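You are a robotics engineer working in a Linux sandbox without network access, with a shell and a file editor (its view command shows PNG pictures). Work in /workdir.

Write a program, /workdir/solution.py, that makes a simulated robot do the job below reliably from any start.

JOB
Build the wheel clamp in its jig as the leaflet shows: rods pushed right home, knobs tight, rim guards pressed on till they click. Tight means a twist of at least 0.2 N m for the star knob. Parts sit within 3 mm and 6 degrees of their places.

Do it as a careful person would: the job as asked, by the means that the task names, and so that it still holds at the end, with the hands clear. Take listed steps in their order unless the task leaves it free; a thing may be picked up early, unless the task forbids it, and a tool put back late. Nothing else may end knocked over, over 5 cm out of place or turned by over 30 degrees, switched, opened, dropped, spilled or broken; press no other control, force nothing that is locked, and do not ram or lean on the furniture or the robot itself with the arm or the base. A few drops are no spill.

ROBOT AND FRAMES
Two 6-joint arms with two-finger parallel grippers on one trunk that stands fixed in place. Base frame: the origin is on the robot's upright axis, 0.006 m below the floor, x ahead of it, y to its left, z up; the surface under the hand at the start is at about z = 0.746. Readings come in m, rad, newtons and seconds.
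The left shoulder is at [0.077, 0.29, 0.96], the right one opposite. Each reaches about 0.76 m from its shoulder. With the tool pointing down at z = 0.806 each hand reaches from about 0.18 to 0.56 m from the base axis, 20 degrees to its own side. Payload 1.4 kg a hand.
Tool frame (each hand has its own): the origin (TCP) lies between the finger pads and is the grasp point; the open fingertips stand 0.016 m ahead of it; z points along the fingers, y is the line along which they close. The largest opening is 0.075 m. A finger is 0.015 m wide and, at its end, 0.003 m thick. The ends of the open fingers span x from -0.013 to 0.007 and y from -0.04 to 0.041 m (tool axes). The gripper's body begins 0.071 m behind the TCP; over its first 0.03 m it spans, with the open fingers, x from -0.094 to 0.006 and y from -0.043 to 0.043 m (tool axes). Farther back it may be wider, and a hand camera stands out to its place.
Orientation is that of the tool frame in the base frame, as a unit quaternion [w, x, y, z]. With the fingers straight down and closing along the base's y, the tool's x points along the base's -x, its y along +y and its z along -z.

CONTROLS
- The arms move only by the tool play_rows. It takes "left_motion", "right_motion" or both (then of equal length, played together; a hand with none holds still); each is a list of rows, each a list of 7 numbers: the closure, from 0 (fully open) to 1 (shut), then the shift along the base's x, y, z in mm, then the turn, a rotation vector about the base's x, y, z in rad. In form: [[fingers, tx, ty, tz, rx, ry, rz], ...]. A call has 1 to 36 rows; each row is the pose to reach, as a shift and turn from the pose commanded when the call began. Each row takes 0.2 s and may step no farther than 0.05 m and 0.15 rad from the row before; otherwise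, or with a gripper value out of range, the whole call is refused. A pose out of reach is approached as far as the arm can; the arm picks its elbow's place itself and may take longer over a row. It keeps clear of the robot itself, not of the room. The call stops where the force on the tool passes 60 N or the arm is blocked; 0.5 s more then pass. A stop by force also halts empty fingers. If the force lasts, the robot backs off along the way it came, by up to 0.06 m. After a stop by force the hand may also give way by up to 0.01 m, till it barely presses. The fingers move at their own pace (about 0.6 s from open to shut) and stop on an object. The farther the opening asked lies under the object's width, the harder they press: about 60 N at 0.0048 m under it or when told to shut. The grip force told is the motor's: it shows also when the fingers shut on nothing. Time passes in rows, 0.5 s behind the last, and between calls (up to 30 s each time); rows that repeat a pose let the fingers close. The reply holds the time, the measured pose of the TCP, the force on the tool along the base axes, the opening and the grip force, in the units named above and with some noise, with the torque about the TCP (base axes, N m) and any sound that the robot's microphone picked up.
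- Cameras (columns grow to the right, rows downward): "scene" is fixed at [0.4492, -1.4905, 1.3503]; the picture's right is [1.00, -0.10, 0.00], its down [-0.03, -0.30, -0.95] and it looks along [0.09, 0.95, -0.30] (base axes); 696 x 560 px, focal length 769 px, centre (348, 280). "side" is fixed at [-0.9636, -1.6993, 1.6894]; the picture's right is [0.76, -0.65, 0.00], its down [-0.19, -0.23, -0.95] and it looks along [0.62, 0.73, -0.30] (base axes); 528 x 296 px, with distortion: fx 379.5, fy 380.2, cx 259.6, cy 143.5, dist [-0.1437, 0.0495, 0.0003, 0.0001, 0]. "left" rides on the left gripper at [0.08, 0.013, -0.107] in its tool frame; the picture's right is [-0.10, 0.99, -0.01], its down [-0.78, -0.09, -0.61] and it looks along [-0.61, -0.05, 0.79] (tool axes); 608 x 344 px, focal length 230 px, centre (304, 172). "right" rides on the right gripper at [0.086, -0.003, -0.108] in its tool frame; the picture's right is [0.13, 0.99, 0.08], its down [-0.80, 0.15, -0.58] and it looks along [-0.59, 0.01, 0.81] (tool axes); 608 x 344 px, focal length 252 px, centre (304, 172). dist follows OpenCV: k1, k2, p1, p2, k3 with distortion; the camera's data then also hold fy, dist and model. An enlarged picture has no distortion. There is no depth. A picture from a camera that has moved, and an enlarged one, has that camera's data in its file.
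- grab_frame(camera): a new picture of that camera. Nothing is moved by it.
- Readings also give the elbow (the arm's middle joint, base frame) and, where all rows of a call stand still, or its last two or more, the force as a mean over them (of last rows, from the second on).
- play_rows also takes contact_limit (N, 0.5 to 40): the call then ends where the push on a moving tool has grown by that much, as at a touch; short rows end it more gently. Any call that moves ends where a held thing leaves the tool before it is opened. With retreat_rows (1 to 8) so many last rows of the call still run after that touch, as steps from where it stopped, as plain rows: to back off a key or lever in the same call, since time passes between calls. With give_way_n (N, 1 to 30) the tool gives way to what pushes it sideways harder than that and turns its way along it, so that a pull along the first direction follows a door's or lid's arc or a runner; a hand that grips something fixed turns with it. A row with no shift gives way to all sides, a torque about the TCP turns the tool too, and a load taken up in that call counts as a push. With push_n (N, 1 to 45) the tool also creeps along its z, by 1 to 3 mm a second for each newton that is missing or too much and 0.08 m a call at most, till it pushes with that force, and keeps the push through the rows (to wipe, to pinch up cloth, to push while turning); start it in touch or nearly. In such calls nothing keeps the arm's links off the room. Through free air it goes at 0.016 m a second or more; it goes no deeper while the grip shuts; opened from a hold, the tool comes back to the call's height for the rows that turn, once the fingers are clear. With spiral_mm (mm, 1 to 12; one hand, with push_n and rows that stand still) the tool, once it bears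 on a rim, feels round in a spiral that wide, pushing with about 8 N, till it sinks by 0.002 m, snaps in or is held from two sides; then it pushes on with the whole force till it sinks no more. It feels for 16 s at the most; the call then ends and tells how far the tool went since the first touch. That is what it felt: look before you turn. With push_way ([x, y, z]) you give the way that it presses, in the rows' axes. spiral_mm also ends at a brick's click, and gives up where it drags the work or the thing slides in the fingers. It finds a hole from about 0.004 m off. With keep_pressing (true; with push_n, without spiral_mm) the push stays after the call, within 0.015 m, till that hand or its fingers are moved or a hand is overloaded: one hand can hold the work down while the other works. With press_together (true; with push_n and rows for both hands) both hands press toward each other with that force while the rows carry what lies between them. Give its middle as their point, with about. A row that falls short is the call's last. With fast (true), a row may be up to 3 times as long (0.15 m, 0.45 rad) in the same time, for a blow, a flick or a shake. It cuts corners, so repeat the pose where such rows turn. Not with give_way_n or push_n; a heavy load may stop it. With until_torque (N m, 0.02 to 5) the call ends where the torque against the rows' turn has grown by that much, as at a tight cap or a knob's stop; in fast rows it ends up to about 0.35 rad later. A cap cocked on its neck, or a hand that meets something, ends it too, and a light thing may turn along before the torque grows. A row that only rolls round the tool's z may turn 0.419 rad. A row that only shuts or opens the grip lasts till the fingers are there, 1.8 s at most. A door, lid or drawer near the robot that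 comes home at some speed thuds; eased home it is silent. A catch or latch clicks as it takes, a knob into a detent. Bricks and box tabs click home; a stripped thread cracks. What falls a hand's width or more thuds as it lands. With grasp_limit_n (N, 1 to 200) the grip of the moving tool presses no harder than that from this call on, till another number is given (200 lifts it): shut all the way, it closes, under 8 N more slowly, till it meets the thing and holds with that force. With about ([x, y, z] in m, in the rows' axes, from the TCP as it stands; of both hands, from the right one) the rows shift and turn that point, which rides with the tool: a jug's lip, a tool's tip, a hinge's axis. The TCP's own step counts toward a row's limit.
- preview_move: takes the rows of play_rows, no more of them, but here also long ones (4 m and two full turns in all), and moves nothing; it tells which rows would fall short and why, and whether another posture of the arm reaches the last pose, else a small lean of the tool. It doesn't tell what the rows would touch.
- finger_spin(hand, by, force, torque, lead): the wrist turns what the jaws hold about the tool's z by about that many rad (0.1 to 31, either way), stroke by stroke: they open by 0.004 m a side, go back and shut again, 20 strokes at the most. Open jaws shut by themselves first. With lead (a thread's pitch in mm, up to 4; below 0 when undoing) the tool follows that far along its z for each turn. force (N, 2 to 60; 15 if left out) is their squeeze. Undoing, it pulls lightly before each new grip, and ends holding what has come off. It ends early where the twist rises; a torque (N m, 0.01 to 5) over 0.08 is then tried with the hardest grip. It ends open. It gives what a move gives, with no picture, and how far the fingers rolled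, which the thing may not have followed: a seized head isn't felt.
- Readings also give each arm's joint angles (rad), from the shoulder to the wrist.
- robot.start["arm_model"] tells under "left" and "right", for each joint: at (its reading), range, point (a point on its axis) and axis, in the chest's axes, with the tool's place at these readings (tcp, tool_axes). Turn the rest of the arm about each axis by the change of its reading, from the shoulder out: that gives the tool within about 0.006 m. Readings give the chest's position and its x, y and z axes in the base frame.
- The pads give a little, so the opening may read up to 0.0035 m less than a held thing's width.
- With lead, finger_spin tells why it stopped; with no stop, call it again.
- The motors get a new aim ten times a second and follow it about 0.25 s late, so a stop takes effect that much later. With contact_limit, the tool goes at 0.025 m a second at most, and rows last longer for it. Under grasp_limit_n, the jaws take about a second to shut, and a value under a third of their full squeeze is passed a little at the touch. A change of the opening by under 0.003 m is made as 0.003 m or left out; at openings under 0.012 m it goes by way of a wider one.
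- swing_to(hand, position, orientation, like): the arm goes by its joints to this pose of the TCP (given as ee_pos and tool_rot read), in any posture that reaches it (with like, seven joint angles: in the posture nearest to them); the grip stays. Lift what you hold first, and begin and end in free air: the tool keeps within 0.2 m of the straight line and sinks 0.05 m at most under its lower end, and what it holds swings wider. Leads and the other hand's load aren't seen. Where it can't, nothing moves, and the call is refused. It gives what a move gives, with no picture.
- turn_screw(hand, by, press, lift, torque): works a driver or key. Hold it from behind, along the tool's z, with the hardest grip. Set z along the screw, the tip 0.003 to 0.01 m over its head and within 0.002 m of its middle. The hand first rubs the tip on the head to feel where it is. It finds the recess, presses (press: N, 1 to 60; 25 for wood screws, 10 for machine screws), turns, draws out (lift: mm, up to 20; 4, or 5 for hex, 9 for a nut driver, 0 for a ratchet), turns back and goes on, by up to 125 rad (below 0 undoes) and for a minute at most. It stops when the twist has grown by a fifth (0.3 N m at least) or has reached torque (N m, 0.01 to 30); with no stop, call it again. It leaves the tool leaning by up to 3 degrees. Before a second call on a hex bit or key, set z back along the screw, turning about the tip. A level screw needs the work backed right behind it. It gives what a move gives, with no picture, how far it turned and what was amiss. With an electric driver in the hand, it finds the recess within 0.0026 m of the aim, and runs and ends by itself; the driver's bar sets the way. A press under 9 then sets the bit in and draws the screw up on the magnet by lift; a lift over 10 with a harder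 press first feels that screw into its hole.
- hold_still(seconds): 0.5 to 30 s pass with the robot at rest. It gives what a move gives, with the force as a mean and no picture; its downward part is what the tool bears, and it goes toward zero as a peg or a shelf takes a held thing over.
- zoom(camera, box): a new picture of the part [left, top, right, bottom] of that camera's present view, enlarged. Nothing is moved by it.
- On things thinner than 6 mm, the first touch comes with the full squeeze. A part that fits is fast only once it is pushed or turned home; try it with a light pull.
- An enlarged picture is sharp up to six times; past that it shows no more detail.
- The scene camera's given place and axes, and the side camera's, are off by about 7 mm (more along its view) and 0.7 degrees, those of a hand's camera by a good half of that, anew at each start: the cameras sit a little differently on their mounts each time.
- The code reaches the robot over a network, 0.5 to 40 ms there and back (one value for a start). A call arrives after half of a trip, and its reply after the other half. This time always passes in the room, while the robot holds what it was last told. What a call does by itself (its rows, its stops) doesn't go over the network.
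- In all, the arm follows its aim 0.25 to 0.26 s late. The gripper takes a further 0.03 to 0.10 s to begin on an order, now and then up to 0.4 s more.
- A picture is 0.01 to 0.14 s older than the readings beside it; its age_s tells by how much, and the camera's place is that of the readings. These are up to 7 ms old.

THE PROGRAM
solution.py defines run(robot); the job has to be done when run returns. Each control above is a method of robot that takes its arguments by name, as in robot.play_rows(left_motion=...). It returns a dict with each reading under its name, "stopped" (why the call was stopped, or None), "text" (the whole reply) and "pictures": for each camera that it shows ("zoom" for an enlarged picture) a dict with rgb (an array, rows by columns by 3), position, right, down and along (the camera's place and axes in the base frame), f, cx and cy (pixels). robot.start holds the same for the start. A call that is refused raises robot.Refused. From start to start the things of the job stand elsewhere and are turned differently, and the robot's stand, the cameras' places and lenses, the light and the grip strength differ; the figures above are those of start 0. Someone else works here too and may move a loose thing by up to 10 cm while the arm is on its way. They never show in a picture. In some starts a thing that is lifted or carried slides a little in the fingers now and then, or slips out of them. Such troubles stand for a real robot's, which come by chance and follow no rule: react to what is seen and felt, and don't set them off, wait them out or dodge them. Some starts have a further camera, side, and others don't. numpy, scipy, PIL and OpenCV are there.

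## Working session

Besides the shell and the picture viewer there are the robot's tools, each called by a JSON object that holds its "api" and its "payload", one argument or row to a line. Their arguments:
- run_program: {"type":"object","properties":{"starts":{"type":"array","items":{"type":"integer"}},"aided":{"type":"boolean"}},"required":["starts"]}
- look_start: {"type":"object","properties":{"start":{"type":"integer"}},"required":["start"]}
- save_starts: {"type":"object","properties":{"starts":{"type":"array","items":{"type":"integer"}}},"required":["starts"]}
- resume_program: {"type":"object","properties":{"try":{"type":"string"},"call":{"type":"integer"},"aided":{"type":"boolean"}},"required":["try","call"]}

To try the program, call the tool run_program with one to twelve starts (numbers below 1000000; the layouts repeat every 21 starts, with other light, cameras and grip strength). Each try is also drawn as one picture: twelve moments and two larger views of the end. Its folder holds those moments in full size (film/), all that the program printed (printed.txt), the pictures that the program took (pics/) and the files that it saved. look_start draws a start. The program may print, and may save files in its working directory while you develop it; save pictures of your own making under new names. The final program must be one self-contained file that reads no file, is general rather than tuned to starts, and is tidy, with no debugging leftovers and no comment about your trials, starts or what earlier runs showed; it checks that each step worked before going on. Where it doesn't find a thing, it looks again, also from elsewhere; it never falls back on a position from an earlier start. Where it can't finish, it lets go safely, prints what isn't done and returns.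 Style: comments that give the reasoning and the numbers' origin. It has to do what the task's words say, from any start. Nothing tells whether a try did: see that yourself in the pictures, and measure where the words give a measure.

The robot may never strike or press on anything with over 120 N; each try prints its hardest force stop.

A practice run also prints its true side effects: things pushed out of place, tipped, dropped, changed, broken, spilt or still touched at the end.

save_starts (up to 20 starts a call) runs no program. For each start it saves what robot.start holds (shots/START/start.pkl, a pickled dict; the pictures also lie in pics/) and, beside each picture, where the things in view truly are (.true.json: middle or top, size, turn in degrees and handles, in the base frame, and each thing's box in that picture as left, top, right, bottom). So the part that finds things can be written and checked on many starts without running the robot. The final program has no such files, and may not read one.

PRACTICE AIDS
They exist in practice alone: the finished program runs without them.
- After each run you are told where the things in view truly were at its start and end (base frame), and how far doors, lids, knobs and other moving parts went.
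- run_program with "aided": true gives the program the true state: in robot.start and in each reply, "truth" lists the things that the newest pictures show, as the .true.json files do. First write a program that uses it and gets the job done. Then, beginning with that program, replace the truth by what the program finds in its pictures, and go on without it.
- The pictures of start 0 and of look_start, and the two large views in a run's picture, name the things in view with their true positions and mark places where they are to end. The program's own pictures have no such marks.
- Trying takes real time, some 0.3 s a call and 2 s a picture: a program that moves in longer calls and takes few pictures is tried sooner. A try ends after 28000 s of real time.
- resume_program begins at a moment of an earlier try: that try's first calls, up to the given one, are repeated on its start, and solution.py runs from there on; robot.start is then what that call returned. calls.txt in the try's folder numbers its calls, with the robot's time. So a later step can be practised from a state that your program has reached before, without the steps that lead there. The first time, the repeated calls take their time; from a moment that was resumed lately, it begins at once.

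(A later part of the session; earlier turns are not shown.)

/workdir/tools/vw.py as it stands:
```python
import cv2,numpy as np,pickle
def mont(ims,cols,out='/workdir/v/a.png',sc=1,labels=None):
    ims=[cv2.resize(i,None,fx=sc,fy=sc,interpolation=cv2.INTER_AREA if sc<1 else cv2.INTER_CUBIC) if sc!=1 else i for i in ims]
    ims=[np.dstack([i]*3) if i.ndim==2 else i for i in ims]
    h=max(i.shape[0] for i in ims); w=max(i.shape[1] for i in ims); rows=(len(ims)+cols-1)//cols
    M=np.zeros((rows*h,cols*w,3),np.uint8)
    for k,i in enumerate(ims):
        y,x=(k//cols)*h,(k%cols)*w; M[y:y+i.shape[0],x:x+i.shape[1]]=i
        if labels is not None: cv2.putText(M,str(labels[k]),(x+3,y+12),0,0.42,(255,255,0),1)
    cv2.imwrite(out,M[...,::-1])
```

```bash
cd /workdir && sed -n 1,168p src/20_shapes.py; tools/show 056 63 195,198,203,206,208,210 2 0.9
```

```text
# ---------------------------------------------------------------------------------------------
# The things of the job. Their dimensions are measured from enlarged pictures of the kit. Kits
# differ in size by some percent as a whole; that factor is found when the jig is measured.
# ---------------------------------------------------------------------------------------------

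# Jig frame: on the table under the blue pocket, x along the pockets, y towards the black one.
POCKET_Y = {'end bracket': 121.96, 'head carriage': 0.0, 'sliding bracket': -121.76}
HALF_WIDTH = {'end bracket': 16.65, 'head carriage': 25.1, 'sliding bracket': 16.65}
PLATE_TOP, POCKET_FLOOR, POCKET_TOP = 7.72, 31.74, 37.98
# Bracket frame: the middle of its underside, with the jig's axes when it is seated.
BRACKET_TOP, BORE_X, BORE_Z, EAR_HOLE_X, STUD_TOP = 29.0, 37.3, 15.2, 73.1, 42.5
# Round parts have z along their axis, from the end that goes on first; a rod from its middle.
ROD_RADIUS, ROD_HALF = 6.4, 158.0
CLAW_PIN, CLAW_SHOULDER, CLAW_LENGTH = 17.8, 49.8, 61.0
GUARD_RADIUS, GUARD_LENGTH = 8.83, 21.37
KNOB_HEIGHT = 28.4


def jig_shape():
    shape = Shape()
    # The plate's edges are rounded, so it only hides things and is not fitted.
    shape.hulls.append(Hull([rectangle(66, 157.6, z) for z in (0, PLATE_TOP - 0.3)]))
    for name, y in POCKET_Y.items():
        half, centre = HALF_WIDTH[name] + 0.52, y * EY
        shape.hulls.append(Hull([rectangle(52.94, half, z) + centre for z in (0, POCKET_FLOOR)]))
        shape.mark(rectangle(46.58, half - 0.35, POCKET_FLOOR + 0.43) + centre, EZ)
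        walls = ((54.2, half - 0.13, PLATE_TOP), (half, 52.94, POCKET_FLOOR)) * 2
        for k, (inner, length, foot) in enumerate(walls):
            section = ((inner, foot), (inner + 6.26, PLATE_TOP), (inner + 6.26, POCKET_TOP),
                       (inner + 1.98, POCKET_TOP), (inner, POCKET_TOP - 2.77))
            shape.loft([apply(at(y=y) @ spin(2, k * 90 * DEG), [(x, end, z) for x, z in section])
                        for end in (length, -length)])
    for x, y in itertools.product((-55.87, 55.87), (-63.81, 61.05)):
        shape.lathe([(5.43, PLATE_TOP), (5.43, 10.47), (5.08, 10.82)], at(x, y), n=6)
    return shape


def holder_shape():
    shape = Shape()
    shape.block(44.7, 104.5, 1.2, 7.4)
    shape.block(14.7, 93, 7.4, 27.8, x=20.6)
    for y in np.arange(-1.5, 2) * 52.3:
        shape.mark(circle(5.2, 27.8) + [20.6, y, 0], EZ)
    for screw in rectangle(38.5, 98.3, 0):
        shape.hulls.append(Hull([circle(3, z, 6) + screw for z in (7.4, 9.6)]))
    return shape


def rack_shape():
    shape = Shape()
    shape.block(6.9, 94.4, 0, 3.8)
    for y in (-101.6, 101.6):
        shape.block(36.8, 7.2, 0, 12.7, y=y)
        for x in (-32.2, -13.9, 13.9, 32.2):
            shape.block(1.6, 7.2, 12.7, 17.9, x, y)
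    return shape


def leaflet_shape():
    """An A3 sheet in the plane x = 0, with some of its stand behind it."""
    shape = Shape()
    sheet = np.array([(0, -211, 0), (0, 211, 0), (0, 211, 300), (0, -211, 300)], float)
    shape.mark(sheet, -EX)
    shape.hulls.append(Hull([sheet, sheet + 20 * EX]))
    return shape


def bracket_shape(name):
    shape, half = Shape(), HALF_WIDTH[name]
    shape.block(53.55, half, 0, BRACKET_TOP)
    for side in (-1, 1):
        bore = at(side * BORE_X, 0, BORE_Z) @ spin(0, -90 * DEG)
        shape.mark(apply(bore, circle(7.0, -half)), -EY)
        if name == 'end bracket':
            shape.lathe([(8.36, half), (8.36, half + 2.66)], bore)
        else:
            shape.mark(apply(bore, circle(7.0, half)), EY)
        if name == 'head carriage':
            shape.lathe([(5.7, BRACKET_TOP), (5.7, 36.5), (5.2, 37)], at(side * 42.05))
        else:
            ear = [(53.55, -15.7), (82.3, -12.05), (88.6, -5.6)]
            ear += [(x, -y) for x, y in ear[::-1]]
            shape.loft([[(side * x, side * y, z) for x, y in ear] for z in (9.4, BRACKET_TOP)])
            shape.mark(circle(4.95, BRACKET_TOP) + side * EAR_HOLE_X * EX, EZ)
    if name != 'end bracket':
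        shape.lathe([(3.1, BRACKET_TOP), (3.1, STUD_TOP - 0.5), (2.6, STUD_TOP)], n=24)
    return shape


def rod_shape():
    shape = Shape()
    shape.lathe([(4.3, -ROD_HALF), (ROD_RADIUS, 3.5 - ROD_HALF),
                 (ROD_RADIUS, ROD_HALF - 3.5), (4.3, ROD_HALF)])
    return shape


def claw_shape():
    shape = Shape()
    shape.lathe([(3.8, 0), (4.55, 1), (4.55, CLAW_PIN), (9.95, CLAW_PIN), (9.95, 22.1),
                 (9.55, 22.5), (7.81, 22.5), (7.81, 49.4), (7.4, CLAW_SHOULDER),
                 (4.69, CLAW_SHOULDER), (4.69, 59.4), (3.85, CLAW_LENGTH)])
    return shape


def guard_shape():
    shape = Shape()
    shape.lathe([(8.43, 0), (GUARD_RADIUS, 0.4), (GUARD_RADIUS, 13.84), (6.57, 15.73),
                 (6.57, 17.57), (8.36, 19.37), (7.45, GUARD_LENGTH)], soft=(1,))
    shape.mark(circle(5.3), -EZ)
    return shape


def knob_shape():
    shape = Shape()
    shape.lathe([(8.26, 0.4), (8.26, 15.25)])
    star = 16.72 + 1.85 * np.cos(6 * np.arange(72) * 5 * DEG)
    levels = ((1, 15.25), (1, 25.5), (0.856, KNOB_HEIGHT))
    shape.loft([circle(k * star, z, 72) for k, z in levels], round_=True, soft=(1,), solid=False)
    shape.hulls.append(Hull([circle(k * 14.5, z, 12) for k, z in levels]))
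    for lobes in spin(2, np.arange(3) * 60 * DEG):
        shape.hulls.append(Hull([apply(lobes, rectangle(17, 2.8, z)) for z in (15.25, 25.5)]))
    return shape


def finger_edges(gap):
    """The edges of the hand's own fingers that its camera sees, in the tool frame."""
    shape = Shape()
    wires = ([(7.0, 2.91, 15), (7.19, 7.61, -11.93), (7.45, 22.16, -47.3), (7.49, 23.65, -52)],
             [(-3.55, 0.03, 15.5), (-17.37, 0.08, 0), (-40, 1.67, -24.98)],
             [(5.5, 0.24, 16), (-2.55, 0.24, 16)], [(7, 0.3, 15.35), (7, 2.6, 15.35)])
    for wire, side in itertools.product(wires, (-1, 1)):
        points = (np.array(wire) + gap / 2 * EY) * [1, side, 1]
        shape.add_edges(points[:-1], points[1:], EX, EX)
    return shape.finish()


# A finger is a wedge. At each z of the tool: the x of its thin far edge, and its thickness at
# the straight edge (x = 7) that faces the camera.
FINGER_Z, FINGER_FAR, FINGER_THICK = (-66, -16, 0, 16), (-109, -40, -20, -3.5), (30, 9.3, 5.6, 2.9)


def finger_hulls(gap):
    """Solids round the fingers and the palm: what the camera cannot see past."""
    sections = np.array([[(7.3, 0, z), (7.3, thick, z), (far, 0, z), (far, 3, z)]
                         for z, far, thick in zip(FINGER_Z, FINGER_FAR, FINGER_THICK)])
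    hulls = [Hull((sections[k:k + 2] + gap / 2 * EY) * [1, side, 1])
             for k in range(3) for side in (-1, 1)]
    return hulls + [Hull([rectangle(54, 64, z) - 41 * EX for z in (-90, -66)])]


def hand_balls(gap, mount):
    """Balls (x, y, z, radius) that cover the fingers, the gripper's body and its camera."""
    balls = []
    for z in (15, 11, 6, 0, -7, -15, -25, -37, -50):
        radius = 1 + 0.08 * (15 - z)
        far, thick = np.interp(z, FINGER_Z, FINGER_FAR), np.interp(z, FINGER_Z, FINGER_THICK)
        inner, outer = gap / 2 + radius, gap / 2 + thick - radius / 2
        spots = [(6.5, inner), *np.linspace((6.5, outer), (far + 0.5, inner + 1), 3 + (z < 5))]
        balls += [(x, side * y, z, radius) for x, y in spots for side in (-1, 1)]
    for y in np.linspace(-1, 1, 5) * max(40, gap / 2 + 16):
        balls += [(x, y, z, 13) for x, z in ((-86, -64), (-55, -70), (-25, -70), (4, -64), (6, -90))]
    # The camera is a cube of 24 mm behind its lens, on a thin bracket from the wrist.
    balls += [(*p, 6) for p in apply(mount, list(itertools.product((-8, 8), (-8, 8), (-4, -22))))]
    balls += [(*p, 10) for p in np.linspace(apply(mount, (0, 22, -20)), (5, 0, -122), 4)]
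    balls += [(-44, 0, -115, 38), (-44, 0, -170, 50)]
    return np.array(balls)Traceback (most recent call last):
  File "/workdir/tools/show", line 6, in <module>
    show(a[1],a[2],ns,int(a[4]) if len(a)>4 else 2,float(a[5]) if len(a)>5 else 1)
    ~~~~^^^^^^^^^^^^^^^^^^^^^^^^^^^^^^^^^^^^^^^^^^^^^^^^^^^^^^^^^^^^^^^^^^^^^^^^^^
  File "/workdir/tools/dev.py", line 47, in show
    d=rundir(run,start); C=pickle.load(open(d+'/ckpt.pkl','rb')); kinds=make_kinds(C[max(C)]['scale']) if C else state(int(start)%21).kinds
                                       ~~~~^^^^^^^^^^^^^^^^^^^^
FileNotFoundError: [Errno 2] No such file or directory: '/workdir/runs/056_start63/ckpt.pkl'
```

```bash
cd /workdir && cat tools/mont.py; python3 - <<'E'
import cv2,glob,numpy as np
fs=[glob.glob(f'runs/056_start63/pics/{n}_*.png')[0] for n in (198,203,206,208,210,212)]
ims=[cv2.resize(cv2.imread(f),(608,344)) for f in fs]
cv2.imwrite('v/a.png',np.vstack([np.hstack(ims[i:i+2]) for i in (0,2,4)]))
E
cat src/70_survey.py; cat exp/hook.py exp/res.py exp/full.py
```

```text
#!/usr/bin/env python3
import sys, cv2, numpy as np
# usage: mont.py out cols scale files...
out, cols, sc = sys.argv[1], int(sys.argv[2]), float(sys.argv[3])
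fs=sys.argv[4:]
ims=[cv2.imread(f) for f in fs]
ims=[cv2.resize(i,None,fx=sc,fy=sc,interpolation=cv2.INTER_AREA if sc<1 else cv2.INTER_CUBIC) for i in ims]
h=max(i.shape[0] for i in ims); w=max(i.shape[1] for i in ims)
rows=(len(ims)+cols-1)//cols
M=np.zeros((rows*h,cols*w,3),np.uint8)
for k,i in enumerate(ims):
    y,x=(k//cols)*h,(k%cols)*w
    M[y:y+i.shape[0],x:x+i.shape[1]]=i
    p=fs[k].split('/')
    cv2.putText(M,(p[-3]+'/' if len(p)>2 else '')+p[-1][:-4],(x+3,y+12),0,0.4,(0,255,255),1)
cv2.imwrite(out,M)


# Survey postures: distance of the tool from the arm's base, its lean, and the arm's turns
# outwards (degrees). Together they show each spot within reach in two pictures or more.
SURVEY = ((200, -8, (35, 0, -35)), (300, -5, (-55, -20, 15, 50)), (420, 5, (28, 3, -22, -47)),
          (490, 12, (-25, 10)))
# What is on the bench. Large things come first, so that bits of them are not taken for small ones.
STOCK = {'leaflet': 1, 'holder': 1, 'sliding bracket': 1, 'head carriage': 1, 'rack': 1,
         'guide rod': 2, 'end bracket': 1, 'rim guard': 4, 'clamp claw': 4, 'star knob': 2}


def survey(bench, offset=0):
    views = []
    for arm in bench.arms:
        bench.park(bench.other(arm))
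        for reach, lean, headings in SURVEY:
            for turn in np.sign(arm.base[1, 3]) * np.add(headings, offset) * DEG:
                tools = np.array([arm.base @ spin(2, turn) @ at(r) @ facing(0, (lean + more) * DEG)
                                  for r in range(reach, reach - 200, -25) for more in (0, 8)])
                tools[:, 2, 3] = bench.table + 170
                good = (arm.joints(tools)[1] > 0.05) & (bench.leeway(arm, tools) > 20)
                if good.any():
                    bench.travel(arm, tools[good][0])
                    views.append(arm.look())
    return views


def likeness(sights, used):
    """A cost for lines of sight that are within 40 degrees of those used before."""
    return sum(6 * np.maximum(0.7 - np.linalg.norm(sights - sight, axis=1), 0) for sight in used)


def look_round(bench, points, count):
    """Pictures of a patch of the bench, from sides as unlike as can be."""
    views, middle = [], points.mean(0)
    for _ in range(count):
        used = [unit(view.eye - middle) for view in views]
        arm = bench.face(None, middle[None] + 40 * EZ, lambda sights: likeness(sights, used) - 2 * sights[:, 2])
        views.append(arm.look(points, 30))
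    return views


def side_view(bench, rod, arms, ends, used):
    """A picture of one half of a rod, from the side: it is too long to be seen well all at once."""
    def dislike(sights):
        return 4 * np.abs(sights @ rod.T[:3, 2]) + 6 * np.abs(sights[:, 2] - 0.65) + 2 * likeness(sights, used)

    halves = {end: apply(rod.T, np.linspace(0, end * (rod.shape.bounds[1, 2] + 25), 12)[:, None] * EZ) for end in ends}
    end = min(ends, key=lambda end: min(bench.vantage(arm, rod, halves[end][5:], dislike)[0] for arm in arms or bench.arms))
    view = bench.face(rod, halves[end][5:], dislike, arms).look(halves[end], 35)
    view.end = end
    return view


def inspect_rod(bench, rod, arms=None, views=()):
    """Measure a rod's pose from two sides, till two sightings of its ends agree, or one agrees
    with what was believed. False if it is not there."""
    views, ends = list(views), (-1, 1)
    for _ in range(4):
        views.append(side_view(bench, rod, arms, ends, [-view.T[:3, 2] for view in views]))
        ends = [-views[-1].end]
        if len(views) > 1:
            fit = max((best_fit(bench, rod, [view, views[-1]], 16, fresh=True) for view in views[:-1]),
                      key=lambda fit: (fit.score > FOUND, fit.count, fit.score))
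            if fit.score > FOUND:
                slid = abs((fit.T - rod.T)[:3, 3] @ rod.T[:3, 2])
                rod.T = grounded(bench, rod.kind, fit.T, views[0].eye)
                if fit.count > (slid > 12):
                    return True
    return False


def inspect(bench, thing):
    """Look at a supposed part from one side after another, till a picture bears out the pose
    that those before it gave. False if it is not there."""
    def dislike(sights):
        # The end bracket's way round shows on its long sides, and a knob's head must not hide its hub.
        liked = 4 * thing.T[:3, 1] if thing.name == 'end bracket' else EZ
        covered = (thing.name == 'star knob') * np.maximum(sights @ thing.T[:3, 2] - 0.6, 0)
        return likeness(sights, used) - np.abs(sights @ liked) + 12 * covered

    if thing.name == 'guide rod':
        return inspect_rod(bench, thing)
    used = []
    for _ in range(3):
        arm = bench.face(thing, thing.marks, dislike)
        view = arm.look(thing.corners, 18)
        used.append(unit(view.eye - thing.middle))
        fit = best_fit(bench, thing, [view], 18, fresh=True)
        if fit.score < FOUND / 2:
            break
        change = apply(fit.T, thing.kind.middle) - thing.middle
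        thing.T = grounded(bench, thing.kind, fit.T, view.eye)
        if fit.score > FOUND and norm(change[:2]) < 12 and abs(change[2]) < 6:
            if thing.name == 'end bracket' and not right_way_round(bench, thing.T, view):
                thing.T = thing.T @ spin(2, math.pi)
            return True
    return False


def register(bench, candidates, tries):
    """Add the first of some candidates to the bench that proves to be there."""
    for thing in itertools.islice(candidates, tries):
        if thing.name in SHELVES:
            thing.T = at(*thing.T[:2, 3], bench.table) @ spin(2, heading(thing.T[:3, 0]))
        with contextlib.suppress(Trouble):
            if not thing.loose or inspect(bench, thing) and not any(clash(thing, other) for other in bench.things):
                bench.things.append(thing)
                return True
    return False


def seek(bench, kind, near=None):
    """Find one more part of a kind, however it lies: round the place `near`, then all over."""
    bench.unseen = UNSEEN
    for attempt in range(near is None, 3):
        if attempt == 0:
            views = look_round(bench, circle(150) + [*near[:2], bench.table], 3)
        else:
            # A black part on a black plate shows only in enlarged pictures.
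            views, near = survey(bench, 8 * (-1) ** attempt), None
            for plate in bench.things:
                if plate.name in ('jig', 'holder', 'rack'):
                    views += look_round(bench, plate.corners, 2)
        if register(bench, Search(bench, views).find(kind, kind.rests, near), 4):
            bench.unseen = 0
            return
    raise Trouble(f'a {kind.name} was not found')


def restock(bench):
    for name, count in STOCK.items():
        while bench.kinds[name].part and sum(thing.name == name for thing in bench.things) < count:
            seek(bench, bench.kinds[name])
    bench.unseen = 0


def take_stock(bench):
    search = Search(bench, survey(bench))
    bench.border = search.mat_border()
    bench.things = [thing for thing in bench.things if thing.name not in STOCK]
    for name, count in STOCK.items():
        # Claws and knobs are laid out upright as a rule; fallen ones are sought if some are missing.
        kind = bench.kinds[name]
        candidates = search.find(kind, kind.rests if name == 'rim guard' else kind.rests[:1])
        for _ in range(count):
            register(bench, candidates, 2)
    restock(bench)
# ---- dev hooks ----
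import pickle, time, traceback, base64, zlib
np.set_printoptions(suppress=True,precision=2,linewidth=200)
LOG=[]; PLAY=[]; CKPT={}
class Rec:
    def __init__(s,robot): s.r=robot; s.start=robot.start; s.Refused=robot.Refused; s.n=0; s.clock=0; s.last=robot.start; s.truth=robot.start.get('truth')
    def __getattr__(s,k):
        def f(**kw):
            r=getattr(s.r,k)(**kw); s.n+=1; s.clock=r.get('clock',s.clock); s.last=r
            if r.get('truth') and r.get('pictures'): s.truth=r['truth']
            extra=[l for l in r['text'].split('\n') if l and not l.startswith(('left_','right_','left joints','right joints','clock','chest','stops so far','head pan'))]
            if extra and not r.get('pictures'): print('   #%d'%s.n,k,extra)
            return r
        return f
def P(*a): print('[%d %.0fs]'%(ROBOT.n,ROBOT.clock),*a)
def tw(t): return np.r_[t[:3],t[3:]/DEG]
_look=Arm.look
def look(self,*a,**k):
    v=_look(self,*a,**k); v.n=ROBOT.n
    LOG.append(dict(n=v.n,side=self.side,f=v.f,c=v.centre+.5,T=v.T,reading=v.reading,gap=self.gap,mount=self.mount,truth=ROBOT.last.get('truth'),fits=[])); v.log=LOG[-1]
    return v
Arm.look=look
def dev_run(body):
    def run(robot):
        global ROBOT
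        ROBOT=Rec(robot); t=time.process_time()
        try: body(ROBOT)
        except Exception: print(traceback.format_exc())
        P('end; cpu %.0f'%(time.process_time()-t))
        pickle.dump(LOG,open('log.pkl','wb')); pickle.dump(PLAY,open('play.pkl','wb')); pickle.dump(CKPT,open('ckpt.pkl','wb')); print('\n'*3000)
    return run
_play=Arm.play
def play(self,aims,**k):
    try: _play(self,aims,**k)
    finally: PLAY.append(dict(n=ROBOT.n,side=self.side,aim=self.aim,reading=self.reading,force=self.force,torque=self.torque,gap=self.gap))
Arm.play=play
def state_of(b):
    return dict(firm=[s.firm for s in b.seats],lost=[t.lost for t in b.things],done=[k for k,s in enumerate(b.seats) if s.done],table=b.table,scale=b.scale,border=b.border,unseen=b.unseen,things=[(t.name,t.T,t.seat and b.seats.index(t.seat)) for t in b.things],
        arms=[dict(errors=a.errors,told_mount=a.told_mount,palette=a.palette,aim=a.aim,opening=a.opening,hold=a.hold,load=a.load and b.things.index(a.load)) for a in b.arms],
        wide=[dict(f=a.wide['f'],cx=a.wide['cx'],cy=a.wide['cy'],shape=np.shape(a.wide['rgb'])) for a in b.arms])
def ckpt(b,tag): CKPT[ROBOT.n]=pickle.loads(pickle.dumps(state_of(b))); P('CKPT',tag)
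def restore(robot):
    states=pickle.loads(zlib.decompress(base64.b64decode(BLOB)))
    c=min(states,key=lambda c:norm(np.subtract(c.get('key',0),robot.start['left_ee_pos']+robot.start['right_ee_pos'])))
    robot.start['pictures']={s:dict(w,rgb=np.zeros(w['shape'],np.uint8),right=EX,down=EY,along=EZ,position=EX) for s,w in zip(('right','left'),c['wide'])}
    b=Bench(robot); b.table,b.scale,b.border,b.unseen=c['table'],c['scale'],c['border'],c['unseen']; b.kinds=make_kinds(b.scale)
    b.things=[Thing(b.kinds[n],T) for n,T,_ in c['things']]; b.jig=b.things[0]; b.seats=make_seats(b)
    for t,(_,_,k) in zip(b.things,c['things']):
        if k is not None: t.seat=b.seats[k]; t.seat.thing=t; t.seat.done=k in c.get('done',[k])
    for s,f in zip(b.seats,c.get('firm',[])): s.firm=f
    for t,f in zip(b.things,c.get('lost',[])): t.lost=f
    for a,d in zip(b.arms,c['arms']):
        a.__dict__.update(d)
        if a.load is not None: a.load=b.things[a.load]
    return b
def true_of(th,truth=None):
    c=[t for t in truth or ROBOT.truth or [] if t['name']==th.name]
    return min(c,key=lambda t:norm(th.middle-1000*np.array(t['centre']))) if c else None
def terr(th):
    t=true_of(th); return (th.middle-1000*np.array(t['centre'])).round(1) if t else None
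@dev_run
def run(robot):
    b=restore(robot); b.unseen=0
    try: free_hands(b)
    except Trouble as e: P('TROUBLE',e)
    if EARLY and not b.seats[0].done: return persist(10,fetch_early,b,[])
    for seat in [s for s in b.seats if not s.done][:COUNT]: persist(3,build_in,b,seat)
COUNT=1; EARLY=False
run=dev_run(run)Traceback (most recent call last):
  File "<stdin>", line 2, in <module>
IndexError: list index out of range
```

View /workdir/v/a.png

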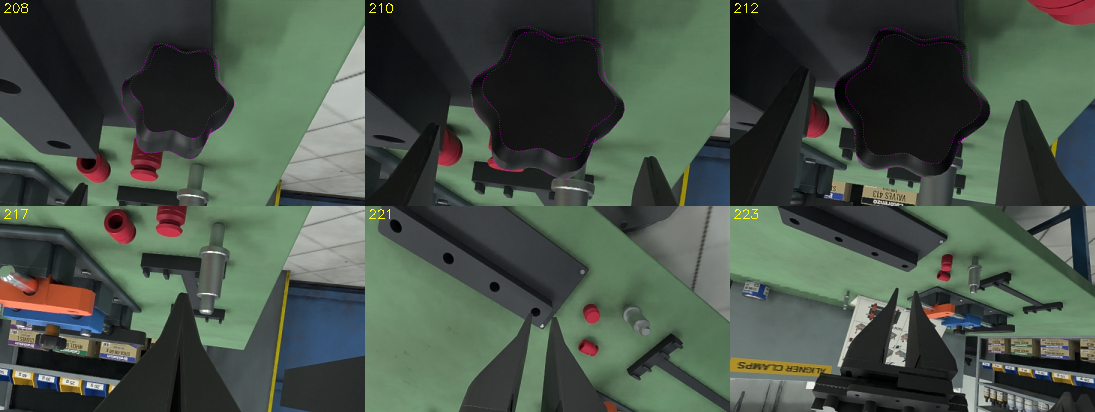

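```bash
cd /workdir && ls runs/056_start63/pics/*.png | xargs -n1 basename | sort -n | awk -F_ '$1>185 && $1<230' | tr '\n' ' '; ls runs/056_start63/pics/*.png | wc -l; ls runs/056_start63; ls runs/056_start63/pics/*.png | xargs -n1 basename | sort -n | head -20 | tr '\n' ' '; df -h . | tail -1
```

```text
191_zoom.png 194_zoom.png 196_zoom.png 199_zoom.png 205_zoom.png 207_zoom.png 208_zoom.png 210_zoom.png 212_zoom.png 221_zoom.png 223_zoom.png 227_zoom.png 540
calls.txt
film
film.png
pics
printed.txt
solution.py
000_left.png 000_right.png 000_scene.png 000_side.png 004_zoom.png 007_right.png 008_zoom.png 011_zoom.png 013_zoom.png 016_zoom.png 018_zoom.png 021_zoom.png 023_zoom.png 026_zoom.png 028_zoom.png 031_zoom.png 033_left.png 034_zoom.png 037_zoom.png 039_zoom.png /dev/vda        252G   12G   70G  14% /
```

```bash
cd /workdir && p=runs/056_start63/pics; python3 tools/mont.py v/a.png 3 0.6 $p/{191,194,196,199,205,207,208,210,212,221,223,227}_zoom.png; ls $p/*.png | xargs -n1 basename | sort -n | awk -F_ '$1>227 && $1<300' | tr '\n' ' '
```

```text
230_zoom.png 236_zoom.png 239_zoom.png 241_zoom.png 243_zoom.png 245_zoom.png 249_right.png 251_right.png 253_right.png 255_right.png 257_right.png 259_right.png 261_right.png 263_right.png 266_right.png 268_right.png 270_right.png 272_right.png 274_right.png 277_left.png 279_left.png 282_left.png 284_left.png 286_left.png 288_left.png 290_left.png 292_left.png 294_left.png 296_left.png 298_left.png 
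```

View /workdir/v/a.png

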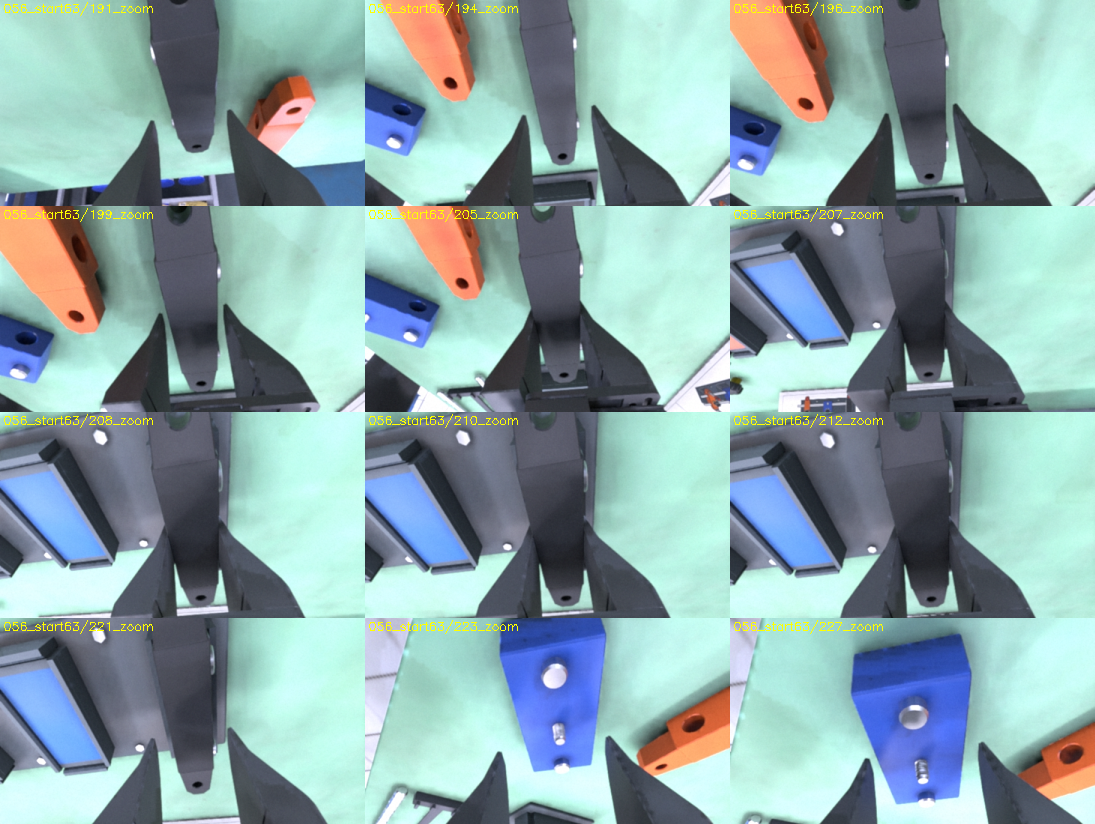

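```bash
cd /workdir && p=runs/056_start63/pics; python3 tools/mont.py v/a.png 3 0.6 $p/{230,236,239,241,243,245}_zoom.png; grep -h "held thing left\|not between" runs/0{45,49,51,52,56}_*/printed.txt | cut -c1-110 | grep -v "^   #" | grep -v TROUBLE| sort | uniq -c; for d in runs/0{45,49,51,52}_*; do grep -B12 "TROUBLE.*\(held thing left\|not between\)" $d/printed.txt | grep "move " | tail -3 | sed "s|^|$d |" | cut -c1-110; done
```

```text
      1 Trying again: a rim guard is not between the fingers
      1 Trying again: the clamp claw is not between the fingers
      1 Trying again: the left arm did not get there (stopped in row 1 (left hand): the held thing left the tool; the 
      1 Trying again: the left arm did not get there (stopped in row 5 (left hand): the held thing left the tool; the 
      2 Trying again: the left arm did not get there (stopped in row 6 (left hand): the held thing left the tool; the 
      1 Trying again: the right arm did not get there (stopped in row 4 (right hand): the held thing left the tool; th
      4 Trying again: the right arm did not get there (stopped in row 6 (right hand): the held thing left the tool; th
runs/051_start51 [1008 1600s] move rim guard [ 419. -213.  753.] right 13.6 21 45 to [ 470. -220.  743.]
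runs/051_start51 [1011 1610s] move rim guard [ 417. -214.  767.] right 10.9 16 45 to [ 470. -220.  743.]
runs/052_start60 [462 715s] move star knob [ 357. -125.  756.] left 4.4 20 20 to star knob of the head carriag
runs/052_start70 [136 244s] move clamp claw [ 625. -154.  760.] right 4.7 30 30 to [350. 210. 729.]
runs/052_start70 [244 386s] move head carriage [272. 254. 751.] left 4.4 20 20 to head carriage
```

View /workdir/v/a.png

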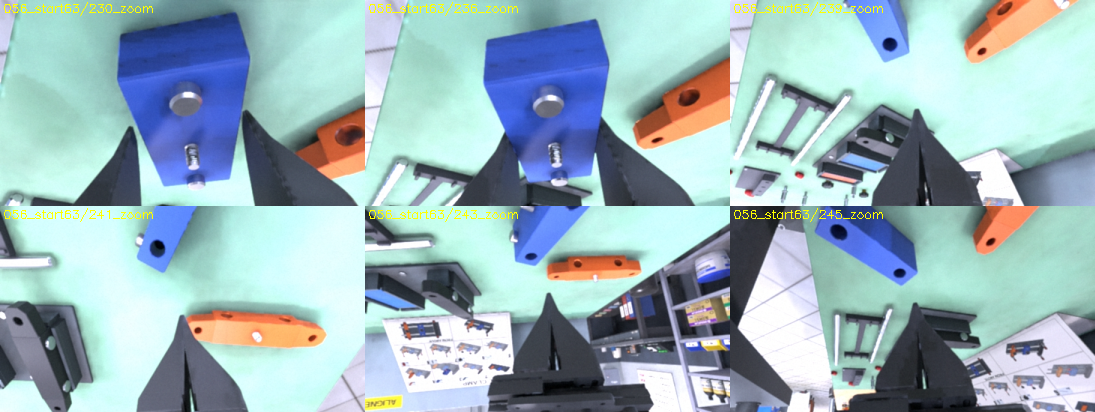

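```bash
cd /workdir && cp solution.py /tmp/solution_056.py && rm -rf /tmp/src_056 && cp -r src /tmp/src_056 && cat src/90_build.py | sed -n 1,110p; grep -n "rests\|LEANS\|leans\|FOUND =" src/*.py | cut -c1-150; cat tools/ed.py
```

```text
# ---------------------------------------------------------------------------------------------
# The steps. Each has two halves: one takes the part from the hand to its seat, and the other
# looks whether it is home and works on it till it is.
# ---------------------------------------------------------------------------------------------

HOME = 2.2  # mm that a part may seem off: the 3 allowed, less the error of a picture


def release(arm, seat, gap):
    seat.take(arm.load)
    arm.push(arm.tool, 0 * EZ, rows=2)
    let_go(arm, gap)
    seat.thing.T = seat.T


def press_home(bench, arm, seat, height):
    """Press the load down to where the tool has this height, and a guard on till it clicks. A push
    fit may take 42 N. The claws stand 20 mm outside the pockets and 70 mm over them, so the clamp's
    weight bears only 10 N there; what goes beyond that has to lean inwards by 20 in 70."""
    # Whatever happens now, it is not lifted again: a guard would take its claw along.
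    seat.take(arm.load)
    arm.push(shifted(arm.tool, (height - arm.tool[2, 3]) * EZ), -6 * EZ, rows=6)
    upright, inward = arm.tool, -np.sign(apply(inv(bench.jig.T), seat.T[:3, 3])[0]) * bench.jig.T[:3, 0]
    for force in range(10, 53, 6):
        if seat.name == 'rim guard' and not arm.clicked:
            arm.push(arm.tool, (force - 8) * 20 / 70 * inward - force * EZ, rows=2)
            P('   press', force, arm.force, arm.clicked)  #D
    seat.firm = arm.clicked
    arm.push(upright, -3 * EZ)


def set_bracket(bench, arm, seat):
    tool, gap = carry(bench, arm, seat, seat.way[0])
    home = tool @ arm.hold
    for _ in range(4):
        if lower(arm, offer(bench, arm, seat, home)[2, 3] - 1) < 3.5:
            return release(arm, seat, gap)
        P('MISSED')  #D
        arm.shift(20 * EZ)
    raise Trouble(f'the {seat.label} does not go into its pocket')


def set_upright(bench, arm, seat):
    height, gap = insert(bench, arm, seat, 6)
    press_home(bench, arm, seat, height)
    release(arm, seat, gap)


def seen_rise(bench, seat, arm, enough=HOME):
    """How many mm a part stands over its seat. The arm that has just left it looks first, if there
    is one; unless that shows less than `enough`, it is looked at from other sides too."""
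    thing, sights, fits = seat.thing, [], []
    headings = range(0, 60, 12) if thing.name == 'star knob' else [0]
    prior = spread((1, 1, 5), np.array([2, 2, 2 * len(headings)]) * DEG)
    for _ in range(3):
        arm = arm or bench.face(thing, thing.marks, lambda some: 4 * some[:, 2] + likeness(some, sights))
        view, arm = arm.look(np.vstack([thing.corners, circle(24) + seat.T[:3, 3] - 25 * EZ]), 12), None
        sights.append(unit(view.eye - thing.middle))
        seen = see_host(bench, seat, view)
        fit = max((refine(thing.shape, seen @ seat.T @ at(z=rise) @ spin(2, turn * DEG), [view], prior,
                          bench.hulls(thing, thing.middle), 2)
                   for rise in np.arange(0, seat.depth, 4) for turn in headings), key=lambda fit: fit.score)
        view.log['fits'].append((thing.name, fit.T))  #D
        P('seated %.2f' % fit.score, tw(twist_to(seen @ seat.T, fit.T)), terr(thing))  #D
        if fit.score > FOUND:
            # A lean of 4 degrees counts like standing just too high.
            rise = max((fit.T - seen @ seat.T)[2, 3], HOME - 4 + angle(fit.T[:3, 2], EZ) / DEG)
            if rise < enough:
                return rise
            fits.append((fit.score, rise, inv(seen) @ fit.T))
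    if not fits:
        raise Lost(thing, 'is not in its seat')
    _, rise, thing.T = max(fits, key=rating)
    return rise


def finish_upright(bench, seat, arm):
    thing = seat.thing
    for again in (True, True, True, False):
        # Short of its click a guard stands only 2 mm high. One that is seen right down after
        # several full pushes is on, even if nothing was heard.
        enough = HOME if seat.firm or thing.name != 'rim guard' else -math.inf if again else 1
        if seen_rise(bench, seat, arm, enough) < enough:
            return
        move = Move(bench, thing, Grasps(bench, thing, Place(thing.T)))
        P('AGAIN', move.cost)  #D
        if again and move.cost < np.inf and grasp(bench, move):
            arm = move.arm
            press_home(bench, arm, seat, arm.tool[2, 3] + (seat.T - thing.T)[2, 3])
            release(arm, seat, move.gap)
    raise Lost(thing, 'sits wrongly')


def sight_rod(bench, arm, seat, order):
    """Measure the held rod against the sliding bracket. The hand's own fingers hide the rod's tip,
    so the other hand looks, from above and from the side."""
    rod, tool = arm.load, arm.tool
    mouth = seat.depth - rod.shape.bounds[1, 2]
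    marks = apply(seat.T, np.arange(mouth + 10, mouth + 130, 15)[:, None] * EZ)
    views = []
    for liked in (EZ + bench.jig.T[:3, 0], -bench.jig.T[:3, 0] - EZ / 2)[::order]:
        other = bench.face(rod, marks[:5], lambda sights: -5 * sights @ liked, [bench.other(arm)])
        views.append(other.look(np.vstack([marks, seat.host.thing.corners]), 5))
        views[-1].T = inv(see_host(bench, seat, views[-1])) @ views[-1].T
        views[-1].log['T'] = views[-1].T; views[-1].log['fits'] = [(seat.host.name, seat.host.T)]  #D
    prior = spread(4, np.array([1, 4, 1]) * DEG, tool[:3, :3], apply(tool, PAD) - rod.middle)
    fit = fit_rod(rod.shape, rod.T, views, prior, 16, bench.hulls(rod) + arm.hulls())
    for view in views: view.log['fits'].append((rod.name, fit.T))  #D
src/25_kinds.py:36:    rests: the poses in which it can lie on the plane z = 0, first the one in which it is built in.
src/25_kinds.py:40:    def __init__(self, name, shape, scale, twins=np.eye(4)[None], rests=(np.eye(4),), grips=(), rough=(), drags=()):
src/25_kinds.py:44:        self.rests = np.array(rests)
src/25_kinds.py:48:            self.rests[:, 2, 3] = -(self.rests[:, 2, :3] @ self.shape.corners.T).min(1)
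src/25_kinds.py:95:    # Close to the stand the hand leans so far that one open finger is on the table early.
src/25_kinds.py:151:             Kind('leaflet', leaflet_shape(), 1.0, rests=[spin(1, 29 * DEG)]),
src/30_fit.py:9:FOUND = 0.33  # a true fit of a part finds 0.45 to 0.75 of its edges
src/65_search.py:180:    def hubs(self, kind, rests, allowed):
src/65_search.py:186:            for rest in rests if brass[i, j] > 0.3 else ():
src/65_search.py:207:    def find(self, kind, rests, near=None):
src/65_search.py:216:        guesses = sorted((guess for rest in rests for guess in self.guesses(kind, rest, allowed, 120)),
src/65_search.py:221:                batch += self.outlines(kind, 20) if least < 1 else self.hubs(kind, rests[1:], allowed)
src/68_locate.py:5:    up = kind.rests[np.argmin(np.abs(kind.rests[:, 2, 2] - T[2, 2])), 2, :3]
src/68_locate.py:67:        for rest in kind.rests if fresh and kind.name not in POCKET_Y else ():
src/70_survey.py:125:        if register(bench, Search(bench, views).find(kind, kind.rests, near), 4):
src/70_survey.py:145:        candidates = search.find(kind, kind.rests if name == 'rim guard' else kind.rests[:1])
src/80_plan.py:16:LEANS = {'rim guard': (0, -10, 10, -20, 20), 'star knob': (0, -8, 8)}
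src/80_plan.py:20:    """The way up from a spot; close to the robot's stand it leans away from that."""
src/80_plan.py:35:    def __init__(self, T, way=None, leans=(0,)):
src/80_plan.py:36:        self.T, self.way, self.leans = T, way or (HOVER * upwards(T), 0 * EZ), leans
src/80_plan.py:53:    """The leaflet's steps, in its order. Far holes come first: the hand leans over the near ones."""
src/80_plan.py:142:    for lean in place.leans:
src/80_plan.py:151:    return np.vstack(poses), np.repeat(np.abs(place.leans) / 15, len(twins))
src/80_plan.py:195:def free_places(bench, thing, rests, waiting=None):
src/80_plan.py:206:    for rest in rests:
src/80_plan.py:219:                        places.append(Place(T, leans=LEANS.get(thing.name, (0,))))
src/80_plan.py:237:    for rests, enough in ((kind.rests[:1], 9), (kind.rests, 25)):
src/80_plan.py:240:        places = free_places(bench, thing, rests, waiting)
src/80_plan.py:247:            picks = [Grasps(bench, thing, Place(place.T)) for place in places] if kind.name in LEANS else puts
src/85_handle.py:149:             for place in free_places(bench, thing, thing.kind.rests, waiting)]
src/90_build.py:231:THREAD, PITCH = 7.2, 1.2  # mm that a knob runs down once it rests on the stud, and mm a turn
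def sub(p,a,b,n=1):
    import glob
    p=glob.glob('/workdir/src/%s*'%p)[0] if '/' not in p else p
    s=open(p).read(); assert a in s,(p,a); open(p,'w').write(s.replace(a,b) if n==0 else s.replace(a,b,n))
def func(p,name,new):
    """replace top-level def/class or method `name`"""
    import glob,re
    p=glob.glob('/workdir/src/%s*'%p)[0] if '/' not in p else p
    L=open(p).read().split('\n'); i=[k for k,l in enumerate(L) if re.match(r'\s*(def|class) %s\b'%name,l)]; assert len(i)==1,(p,name,i); i=i[0]
    ind=len(L[i])-len(L[i].lstrip()); j=i+1
    while j<len(L) and (not L[j].strip() or len(L[j])-len(L[j].lstrip())>ind): j+=1
    if new:
        while not L[j-1].strip(): j-=1
    open(p,'w').write('\n'.join(L[:i]+(new.strip('\n').split('\n') if new else [])+L[j:]))
```

```bash
cd /workdir && cat tools/dev.py; cat tools/build.py; sed -n 1,200p tools/sim.py
```

```text
import sys,glob,pickle,time; sys.path.insert(0,'/workdir/tools')
for _f in sorted(glob.glob('/workdir/src/*.py')): exec(compile(open(_f).read(),_f,'exec'))
from vw import mont
np.set_printoptions(suppress=True,precision=2,linewidth=170)
def overlay(view,items,others=(),k=1,im=None):
    im=cv2.resize(view.rgb,None,fx=k,fy=k,interpolation=cv2.INTER_CUBIC) if im is None else im
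    for j,(sh,T) in enumerate(items):
        _,px,_,_=edge_samples(sh,T,view,others,most=900,spacing=4/k)
        for x,y in np.round((px+.5)*k-.5).astype(int): im[y,x]=[(255,0,255),(255,255,0),(0,255,255)][j%3]
    return im
def rundir(run,start): return glob.glob(f'/workdir/runs/*{run if run!="S" else 14+int(start)//10}_start{start}')[0]
def load_views(d,tag=None,ns=None):
    out=[]
    files=sorted((f for f in glob.glob(d+'/pics/*.png') if '/000_' not in f),key=lambda f:int(f.split('/')[-1].split('_')[0])); log=pickle.load(open(d+'/log.pkl','rb'))
    for L,fn in zip(log,files[-len(log):]):
        if (tag is None or L.get('tag')==tag) and (ns is None or L['n'] in ns):
            rgb=cv2.imread(fn)[...,::-1].copy()
            v=View(rgb,L['f'],*L['c'],L['T'],[h.moved(inv(L['mount']),1.2) for h in finger_hulls(L['gap'])]); v.log=L; v.n=L['n']; v.arm=L['side']; out.append(v)
    return out
class ROB: start=pickle.load(open('/workdir/shots/0/start.pkl','rb'))
def load_bench(d):
    c=pickle.load(open(d+'/cal.pkl','rb')); b=Bench(ROB)
    for a,e,t in zip(b.arms,c['errors'],c['told']): a.errors=e; a.told_mount=t
    j=c['jig']; b.table,b.scale=j[2],j[4]; b.kinds=make_kinds(b.scale); b.jig=Thing(b.kinds['jig'],at(*j[:3])@spin(2,j[3]))
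    b.things=[b.jig,Thing(b.kinds['leaflet'],b.jig.T@at(x=170)),Thing(b.kinds['stand'],np.eye(4))]; b.cal=c
    return b
def tw(t): return np.r_[t[:3],t[3:]/DEG]
def log_truth(d):
    T={}
    for L in pickle.load(open(d+'/log.pkl','rb')):
        for t in L.get('truth') or []: T[(t['name'],round(t['centre'][0]*100),round(t['centre'][1]*100))]=t
    return list(T.values())
def bench_of(c):
    b=Bench(ROB); b.table,b.scale,b.border,b.unseen=c['table'],c['scale'],c['border'],c['unseen']; b.kinds=make_kinds(b.scale)
    b.things=[Thing(b.kinds[n],T) for n,T,_ in c['things']]; b.jig=b.things[0]; b.seats=make_seats(b)
    for t,(_,_,k) in zip(b.things,c['things']):
        if k is not None: t.seat=b.seats[k]; t.seat.thing=t; t.seat.done=k in c.get('done',[k])
    for a,d in zip(b.arms,c['arms']):
        a.__dict__.update(d); a.reading=a.aim
        if a.load is not None: a.load=b.things[a.load]
    return b
def state(s): return bench_of(pickle.load(open(f'/workdir/exp/state/{s}.pkl','rb')))
def P(*a): print(*a)
def ck(run,start,n=None):
    C=pickle.load(open(rundir(run,start)+'/ckpt.pkl','rb')); return bench_of(C[n or max(C)])
def show(run,start,ns,cols=2,sc=1):
    d=rundir(run,start); C=pickle.load(open(d+'/ckpt.pkl','rb')); kinds=make_kinds(C[max(C)]['scale']) if C else state(int(start)%21).kinds
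    V=load_views(d,ns=ns); import os
    if os.path.exists('/workdir/v/a.png'): os.remove('/workdir/v/a.png')
    mont([overlay(v,[(kinds[n].shape,T) for n,T in v.log['fits']]) for v in V],cols,labels=[v.n for v in V],sc=sc)
#!/usr/bin/env python3
# build.py [dev file ...] [RUN:START:CALL ...]: concatenates src/*.py (+ dev hooks, + state blob) into solution.py
import sys,glob,pickle,zlib,base64
s=''.join(open(f).read() for f in sorted(glob.glob('/workdir/src/*.py'))); st=[]
if len(sys.argv)==1: s=''.join(l for l in s.splitlines(True) if not l.rstrip().endswith('#D'))
for f in sys.argv[1:]:
    if f.endswith('.py'): s+='\n\n'+open(f).read(); continue
    r,k,n=f.split(':'); c=pickle.load(open(glob.glob(f'/workdir/runs/*{r}_start{k}/ckpt.pkl')[0],'rb'))[int(n)]
    c['key']=[x/1000 for a in c['arms'][::-1] for x in a['aim'][:3,3]]; st.append(c)
if st: s+='\nBLOB=%r\n'%base64.b64encode(zlib.compress(pickle.dumps(st))).decode()
open('/workdir/solution.py','w').write(s); compile(s,'solution.py','exec'); print(s.count('\n'),'lines')
#!/usr/bin/env python3
# sim.py [-v] seeds...: the whole job on a stand-in robot with ideal sight. seed<100: layout as found; else things are moved at random
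import sys,traceback; sys.path.insert(0,'/workdir/tools')
import dev; from dev import *
G=dev.__dict__; V='-v' in sys.argv; OUT=[]
class Refused(Exception): pass
class Fake:
    def __init__(s,b): s.b=b; s.cmd={a.side:a.aim.copy() for a in b.arms}; s.gap={a.side:a.gap for a in b.arms}; s.t=0; s.n=0
    def play_rows(s,**k):
        b=s.b; arm=next(a for a in b.arms if a.side+'_motion' in k); rows=np.array(k[arm.side+'_motion']); c=s.cmd[arm.side]
        Ts=np.array([c]+[nudged(c,r[1:]) for r in rows]); s.t+=.5+.2*len(rows); s.n+=1
        for A,B in zip(Ts,Ts[1:]):
            t=twist_to(A,B)
            if norm(t[:3])>50 or norm(t[3:])>.15: raise Refused('step')
        own=arm.own_room(arm.posture(Ts)).min()
        if own<0: warn('own %.0f'%own)
        gap=75*(1-rows[-1,0])
        if gap<1: gap=max(s.gap[arm.side]-12*(s.gap[arm.side]!=getattr(s,'shut',0)),8); s.shut=gap
        tools=arm.true_pose(Ts[1:]); balls=hand_balls(gap,arm.mount); pad=apply(tools[-1],PAD)
        for t in b.but(arm.load):
            if min(t.distance(np.array([pad,apply(tools[0],PAD)]),20))>12:
                cl=b.clearance(tools,balls,[t],False).min()
                if cl<0: warn('hit %s %.0f'%(t.name,cl))
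        s.cmd[arm.side]=Ts[-1]; s.gap[arm.side]=gap; x,y,z,w=Rotation.from_matrix(Ts[-1][:3,:3]).as_quat(); p=arm.side
        return {p+'_tool_rot':[w,x,y,z],p+'_ee_pos':Ts[-1][:3,3]/1000,p+'_finger_gap':gap/1000,p+'_force':[0,0,0],p+'_ft_torque':[0,0,0]}
def where(): return '>'.join(f.name for f in traceback.extract_stack() if '/src/' in f.filename and f.name not in('persist','build_in','play','follow','bring','<genexpr>','perform'))
def warn(m):
    m='!%s@%s'%(m,where())
    if m not in OUT[-3:]: OUT.append(m)
    if V: print(m)
def P_(*a):
    if V and not str(a[0]).startswith(' '): print(*a)
    if a[0]=='move': OUT.append('%s%s%s%s'%(a[1].split()[-1][:2],a[3][0].upper(),a[4].split('.')[0],'+' if not isinstance(a[-1],str) else '~' if a[-1]=='ROUGH' else '')+(str(a[2][:2]) if float(a[4])>25 else ''))
    if a[0]=='TROUBLE' and 'gone from' not in str(a[1]): OUT.append('!T<%s>'%str(a[1])[-150:])
    if a[0]=='shove' and float(a[2])>12: OUT.append('shove'+a[2])
def look(self,points=None,margin=0):
    v=self.view(); v.log=dict(fits=[]); v.f*=3; v.centre=v.centre*3; v.size=v.size*3; return v
def share(b,t,v,T=None):
    T=t.T if T is None else T
    n=len(edge_samples(t.shape,T,v,b.hulls(t,t.middle),200)[0]); return n/max(len(edge_samples(t.shape,T,v,(),200)[0]),1)
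def best_fit_(b,t,views,reach,fresh=False):
    if hasattr(t,'gone'): return Fit(t.T)
    sh=min(share(b,t,v) for v in views)
    if sh<.45: warn('hidden %s %.2f'%(t.name,sh))
    return Fit(t.T,.6*(sh>.25),2)
def seek_(b,kind,near=None):
    t=next(t for t in ALL if t not in b.things and t.name==kind.name); b.unseen=UNSEEN
    look_round(b,circle(150)+[*t.middle[:2],b.table],3)
    t.T=t.__dict__.pop('gone',t.T); t.lost=False; t.seat=None
    if not inspect(b,t): warn('not inspected')
    b.things.append(t); b.unseen=0
def scatter(b,t,rng,far=100,drop=False):
    for _ in range(200):
        T=t.T
        if drop and t.name not in POCKET_Y and t.name!='guide rod': T=at(*t.middle[:2],b.table)@spin(2,rng.uniform(0,7))@t.kind.rests[rng.integers(len(t.kind.rests))]
        T=shifted(turned(T,rng.uniform(-.3,.3)*EZ),np.r_[unit(rng.normal(size=2))*far*rng.uniform(.3,1),b.table-apply(T,t.shape.corners)[:,2].min()])
        h=next(o for o in b.things if o.name=='holder'); loc=apply(inv(h.T),apply(T,t.shape.corners))
        if (np.abs(loc[:,:2])<[46,106]).all(): T=shifted(T,7.4*b.scale*EZ)
        m=apply(T,t.kind.middle); r=min(norm((m-a.base[:3,3])[:2]) for a in b.arms); r0=min(norm((t.middle-a.base[:3,3])[:2]) for a in b.arms)
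        if r<max(690,r0) and b.on_mat(apply(T,t.shape.corners)).min()>3 and b.clearance(shifted(T,2*EZ)[None],t.kind.balls(),b.but(t),False)[0]>1.5 and all(o.distance(apply(T,t.shape.corners)+z*EZ,30).min()>6 for o in b.but(t) if o.loose or o.name=='leaflet' for z in (0,40,80)): return T
    return t.T
_grasp=grasp
def grasp_(b,m):
    if RNG and m.thing.loose and RNG.random()<.06: m.thing.gone=scatter(b,m.thing,RNG,drop=RNG.random()<.5); OUT.append('(moved)')
    return _grasp(b,m)
def see_host_(b,seat,v):
    sh=share(b,seat.host.thing if seat.host else b.jig,v)
    if sh<.25: warn('host hidden %.1f'%sh)
    return np.eye(4)
def push(self,T,force,*a,**k):
    self.clicked=True
    if force[2] in(-5.5,-7): self.shift(-1.5*EZ)
def torque(arm,seat): seat.k=getattr(seat,'k',0)+1; return 1.0*(seat.k>9)
_stroke=best_stroke
def stroke_(b,seat): a,t=_stroke(b,seat); OUT.append('{%d}'%len(t)); return a,t
Arm.look=look; Arm.push=push
G.update(traceback=traceback,P=P_,terr=lambda t:0,ckpt=lambda *a:None,best_fit=best_fit_,seek=seek_,grasp=grasp_,fit_hold=lambda *a,**k:None,see_host=see_host_,knob_torque=torque,best_stroke=stroke_,
  seen_rise=lambda *a:-1,right_way_round=lambda *a:True,fit_rod=lambda sh,T,*a:Fit(T,.6,2),print=lambda *a:None)
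def make(seed):
    global RNG,ALL
    b=state(seed%20 if seed%20!=18 else 8); b.unseen=0; RNG=np.random.default_rng(seed) if seed>=100 else None
    for t in b.things:
        if t.name in('holder','rack'): t.T=at(*t.T[:2,3],b.table)@spin(2,heading(t.T[:3,0]))
        if t.loose: t.T=grounded(b,t.kind,t.T,t.middle+EZ)
    if RNG:
        o=state(RNG.integers(20))
        for a,c in zip(b.arms,o.arms): a.errors,a.told_mount=c.errors,c.told_mount
        for t in b.things:
            if t.loose and RNG.random()<.6: t.T=scatter(b,t,RNG,drop=t.name=='rim guard')
    R=Fake(b); ALL=list(b.things)
    for a in b.arms: a.robot=R
    return b
if __name__=='__main__':
  for seed in [int(a) for a in sys.argv[1:] if a[0]!='-']:
    OUT.clear(); t0=time.time(); b=make(seed); res='ok'
    try:
        with contextlib.suppress(Trouble): persist(10,fetch_early,b,[])
        for seat in b.seats: OUT.append('|'); persist(8,build_in,b,seat)
    except Exception as e:
        res='FAIL'
        if not isinstance(e,Trouble): traceback.print_exc()
        pickle.dump(dict(table=b.table,scale=b.scale,border=b.border,unseen=0,things=[(t.name,t.T,t.seat and b.seats.index(t.seat)) for t in b.things],arms=[dict(errors=a.errors,told_mount=a.told_mount,aim=a.aim,opening=a.opening,hold=a.hold,load=a.load and b.things.index(a.load)) for a in b.arms]),open(f'/tmp/fail{seed}.pkl','wb'))
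    bad=[o for o in OUT if o[0]=='!' or '[' in o or o.startswith('shove') or o[0]=='{' and int(o[1:-1])<14]
    print(seed,res,'%.0fs/%.0fs'%(time.time()-t0,b.arms[0].robot.t),' '.join(OUT if '-a' in sys.argv else dict.fromkeys(bad)),flush=True)
```

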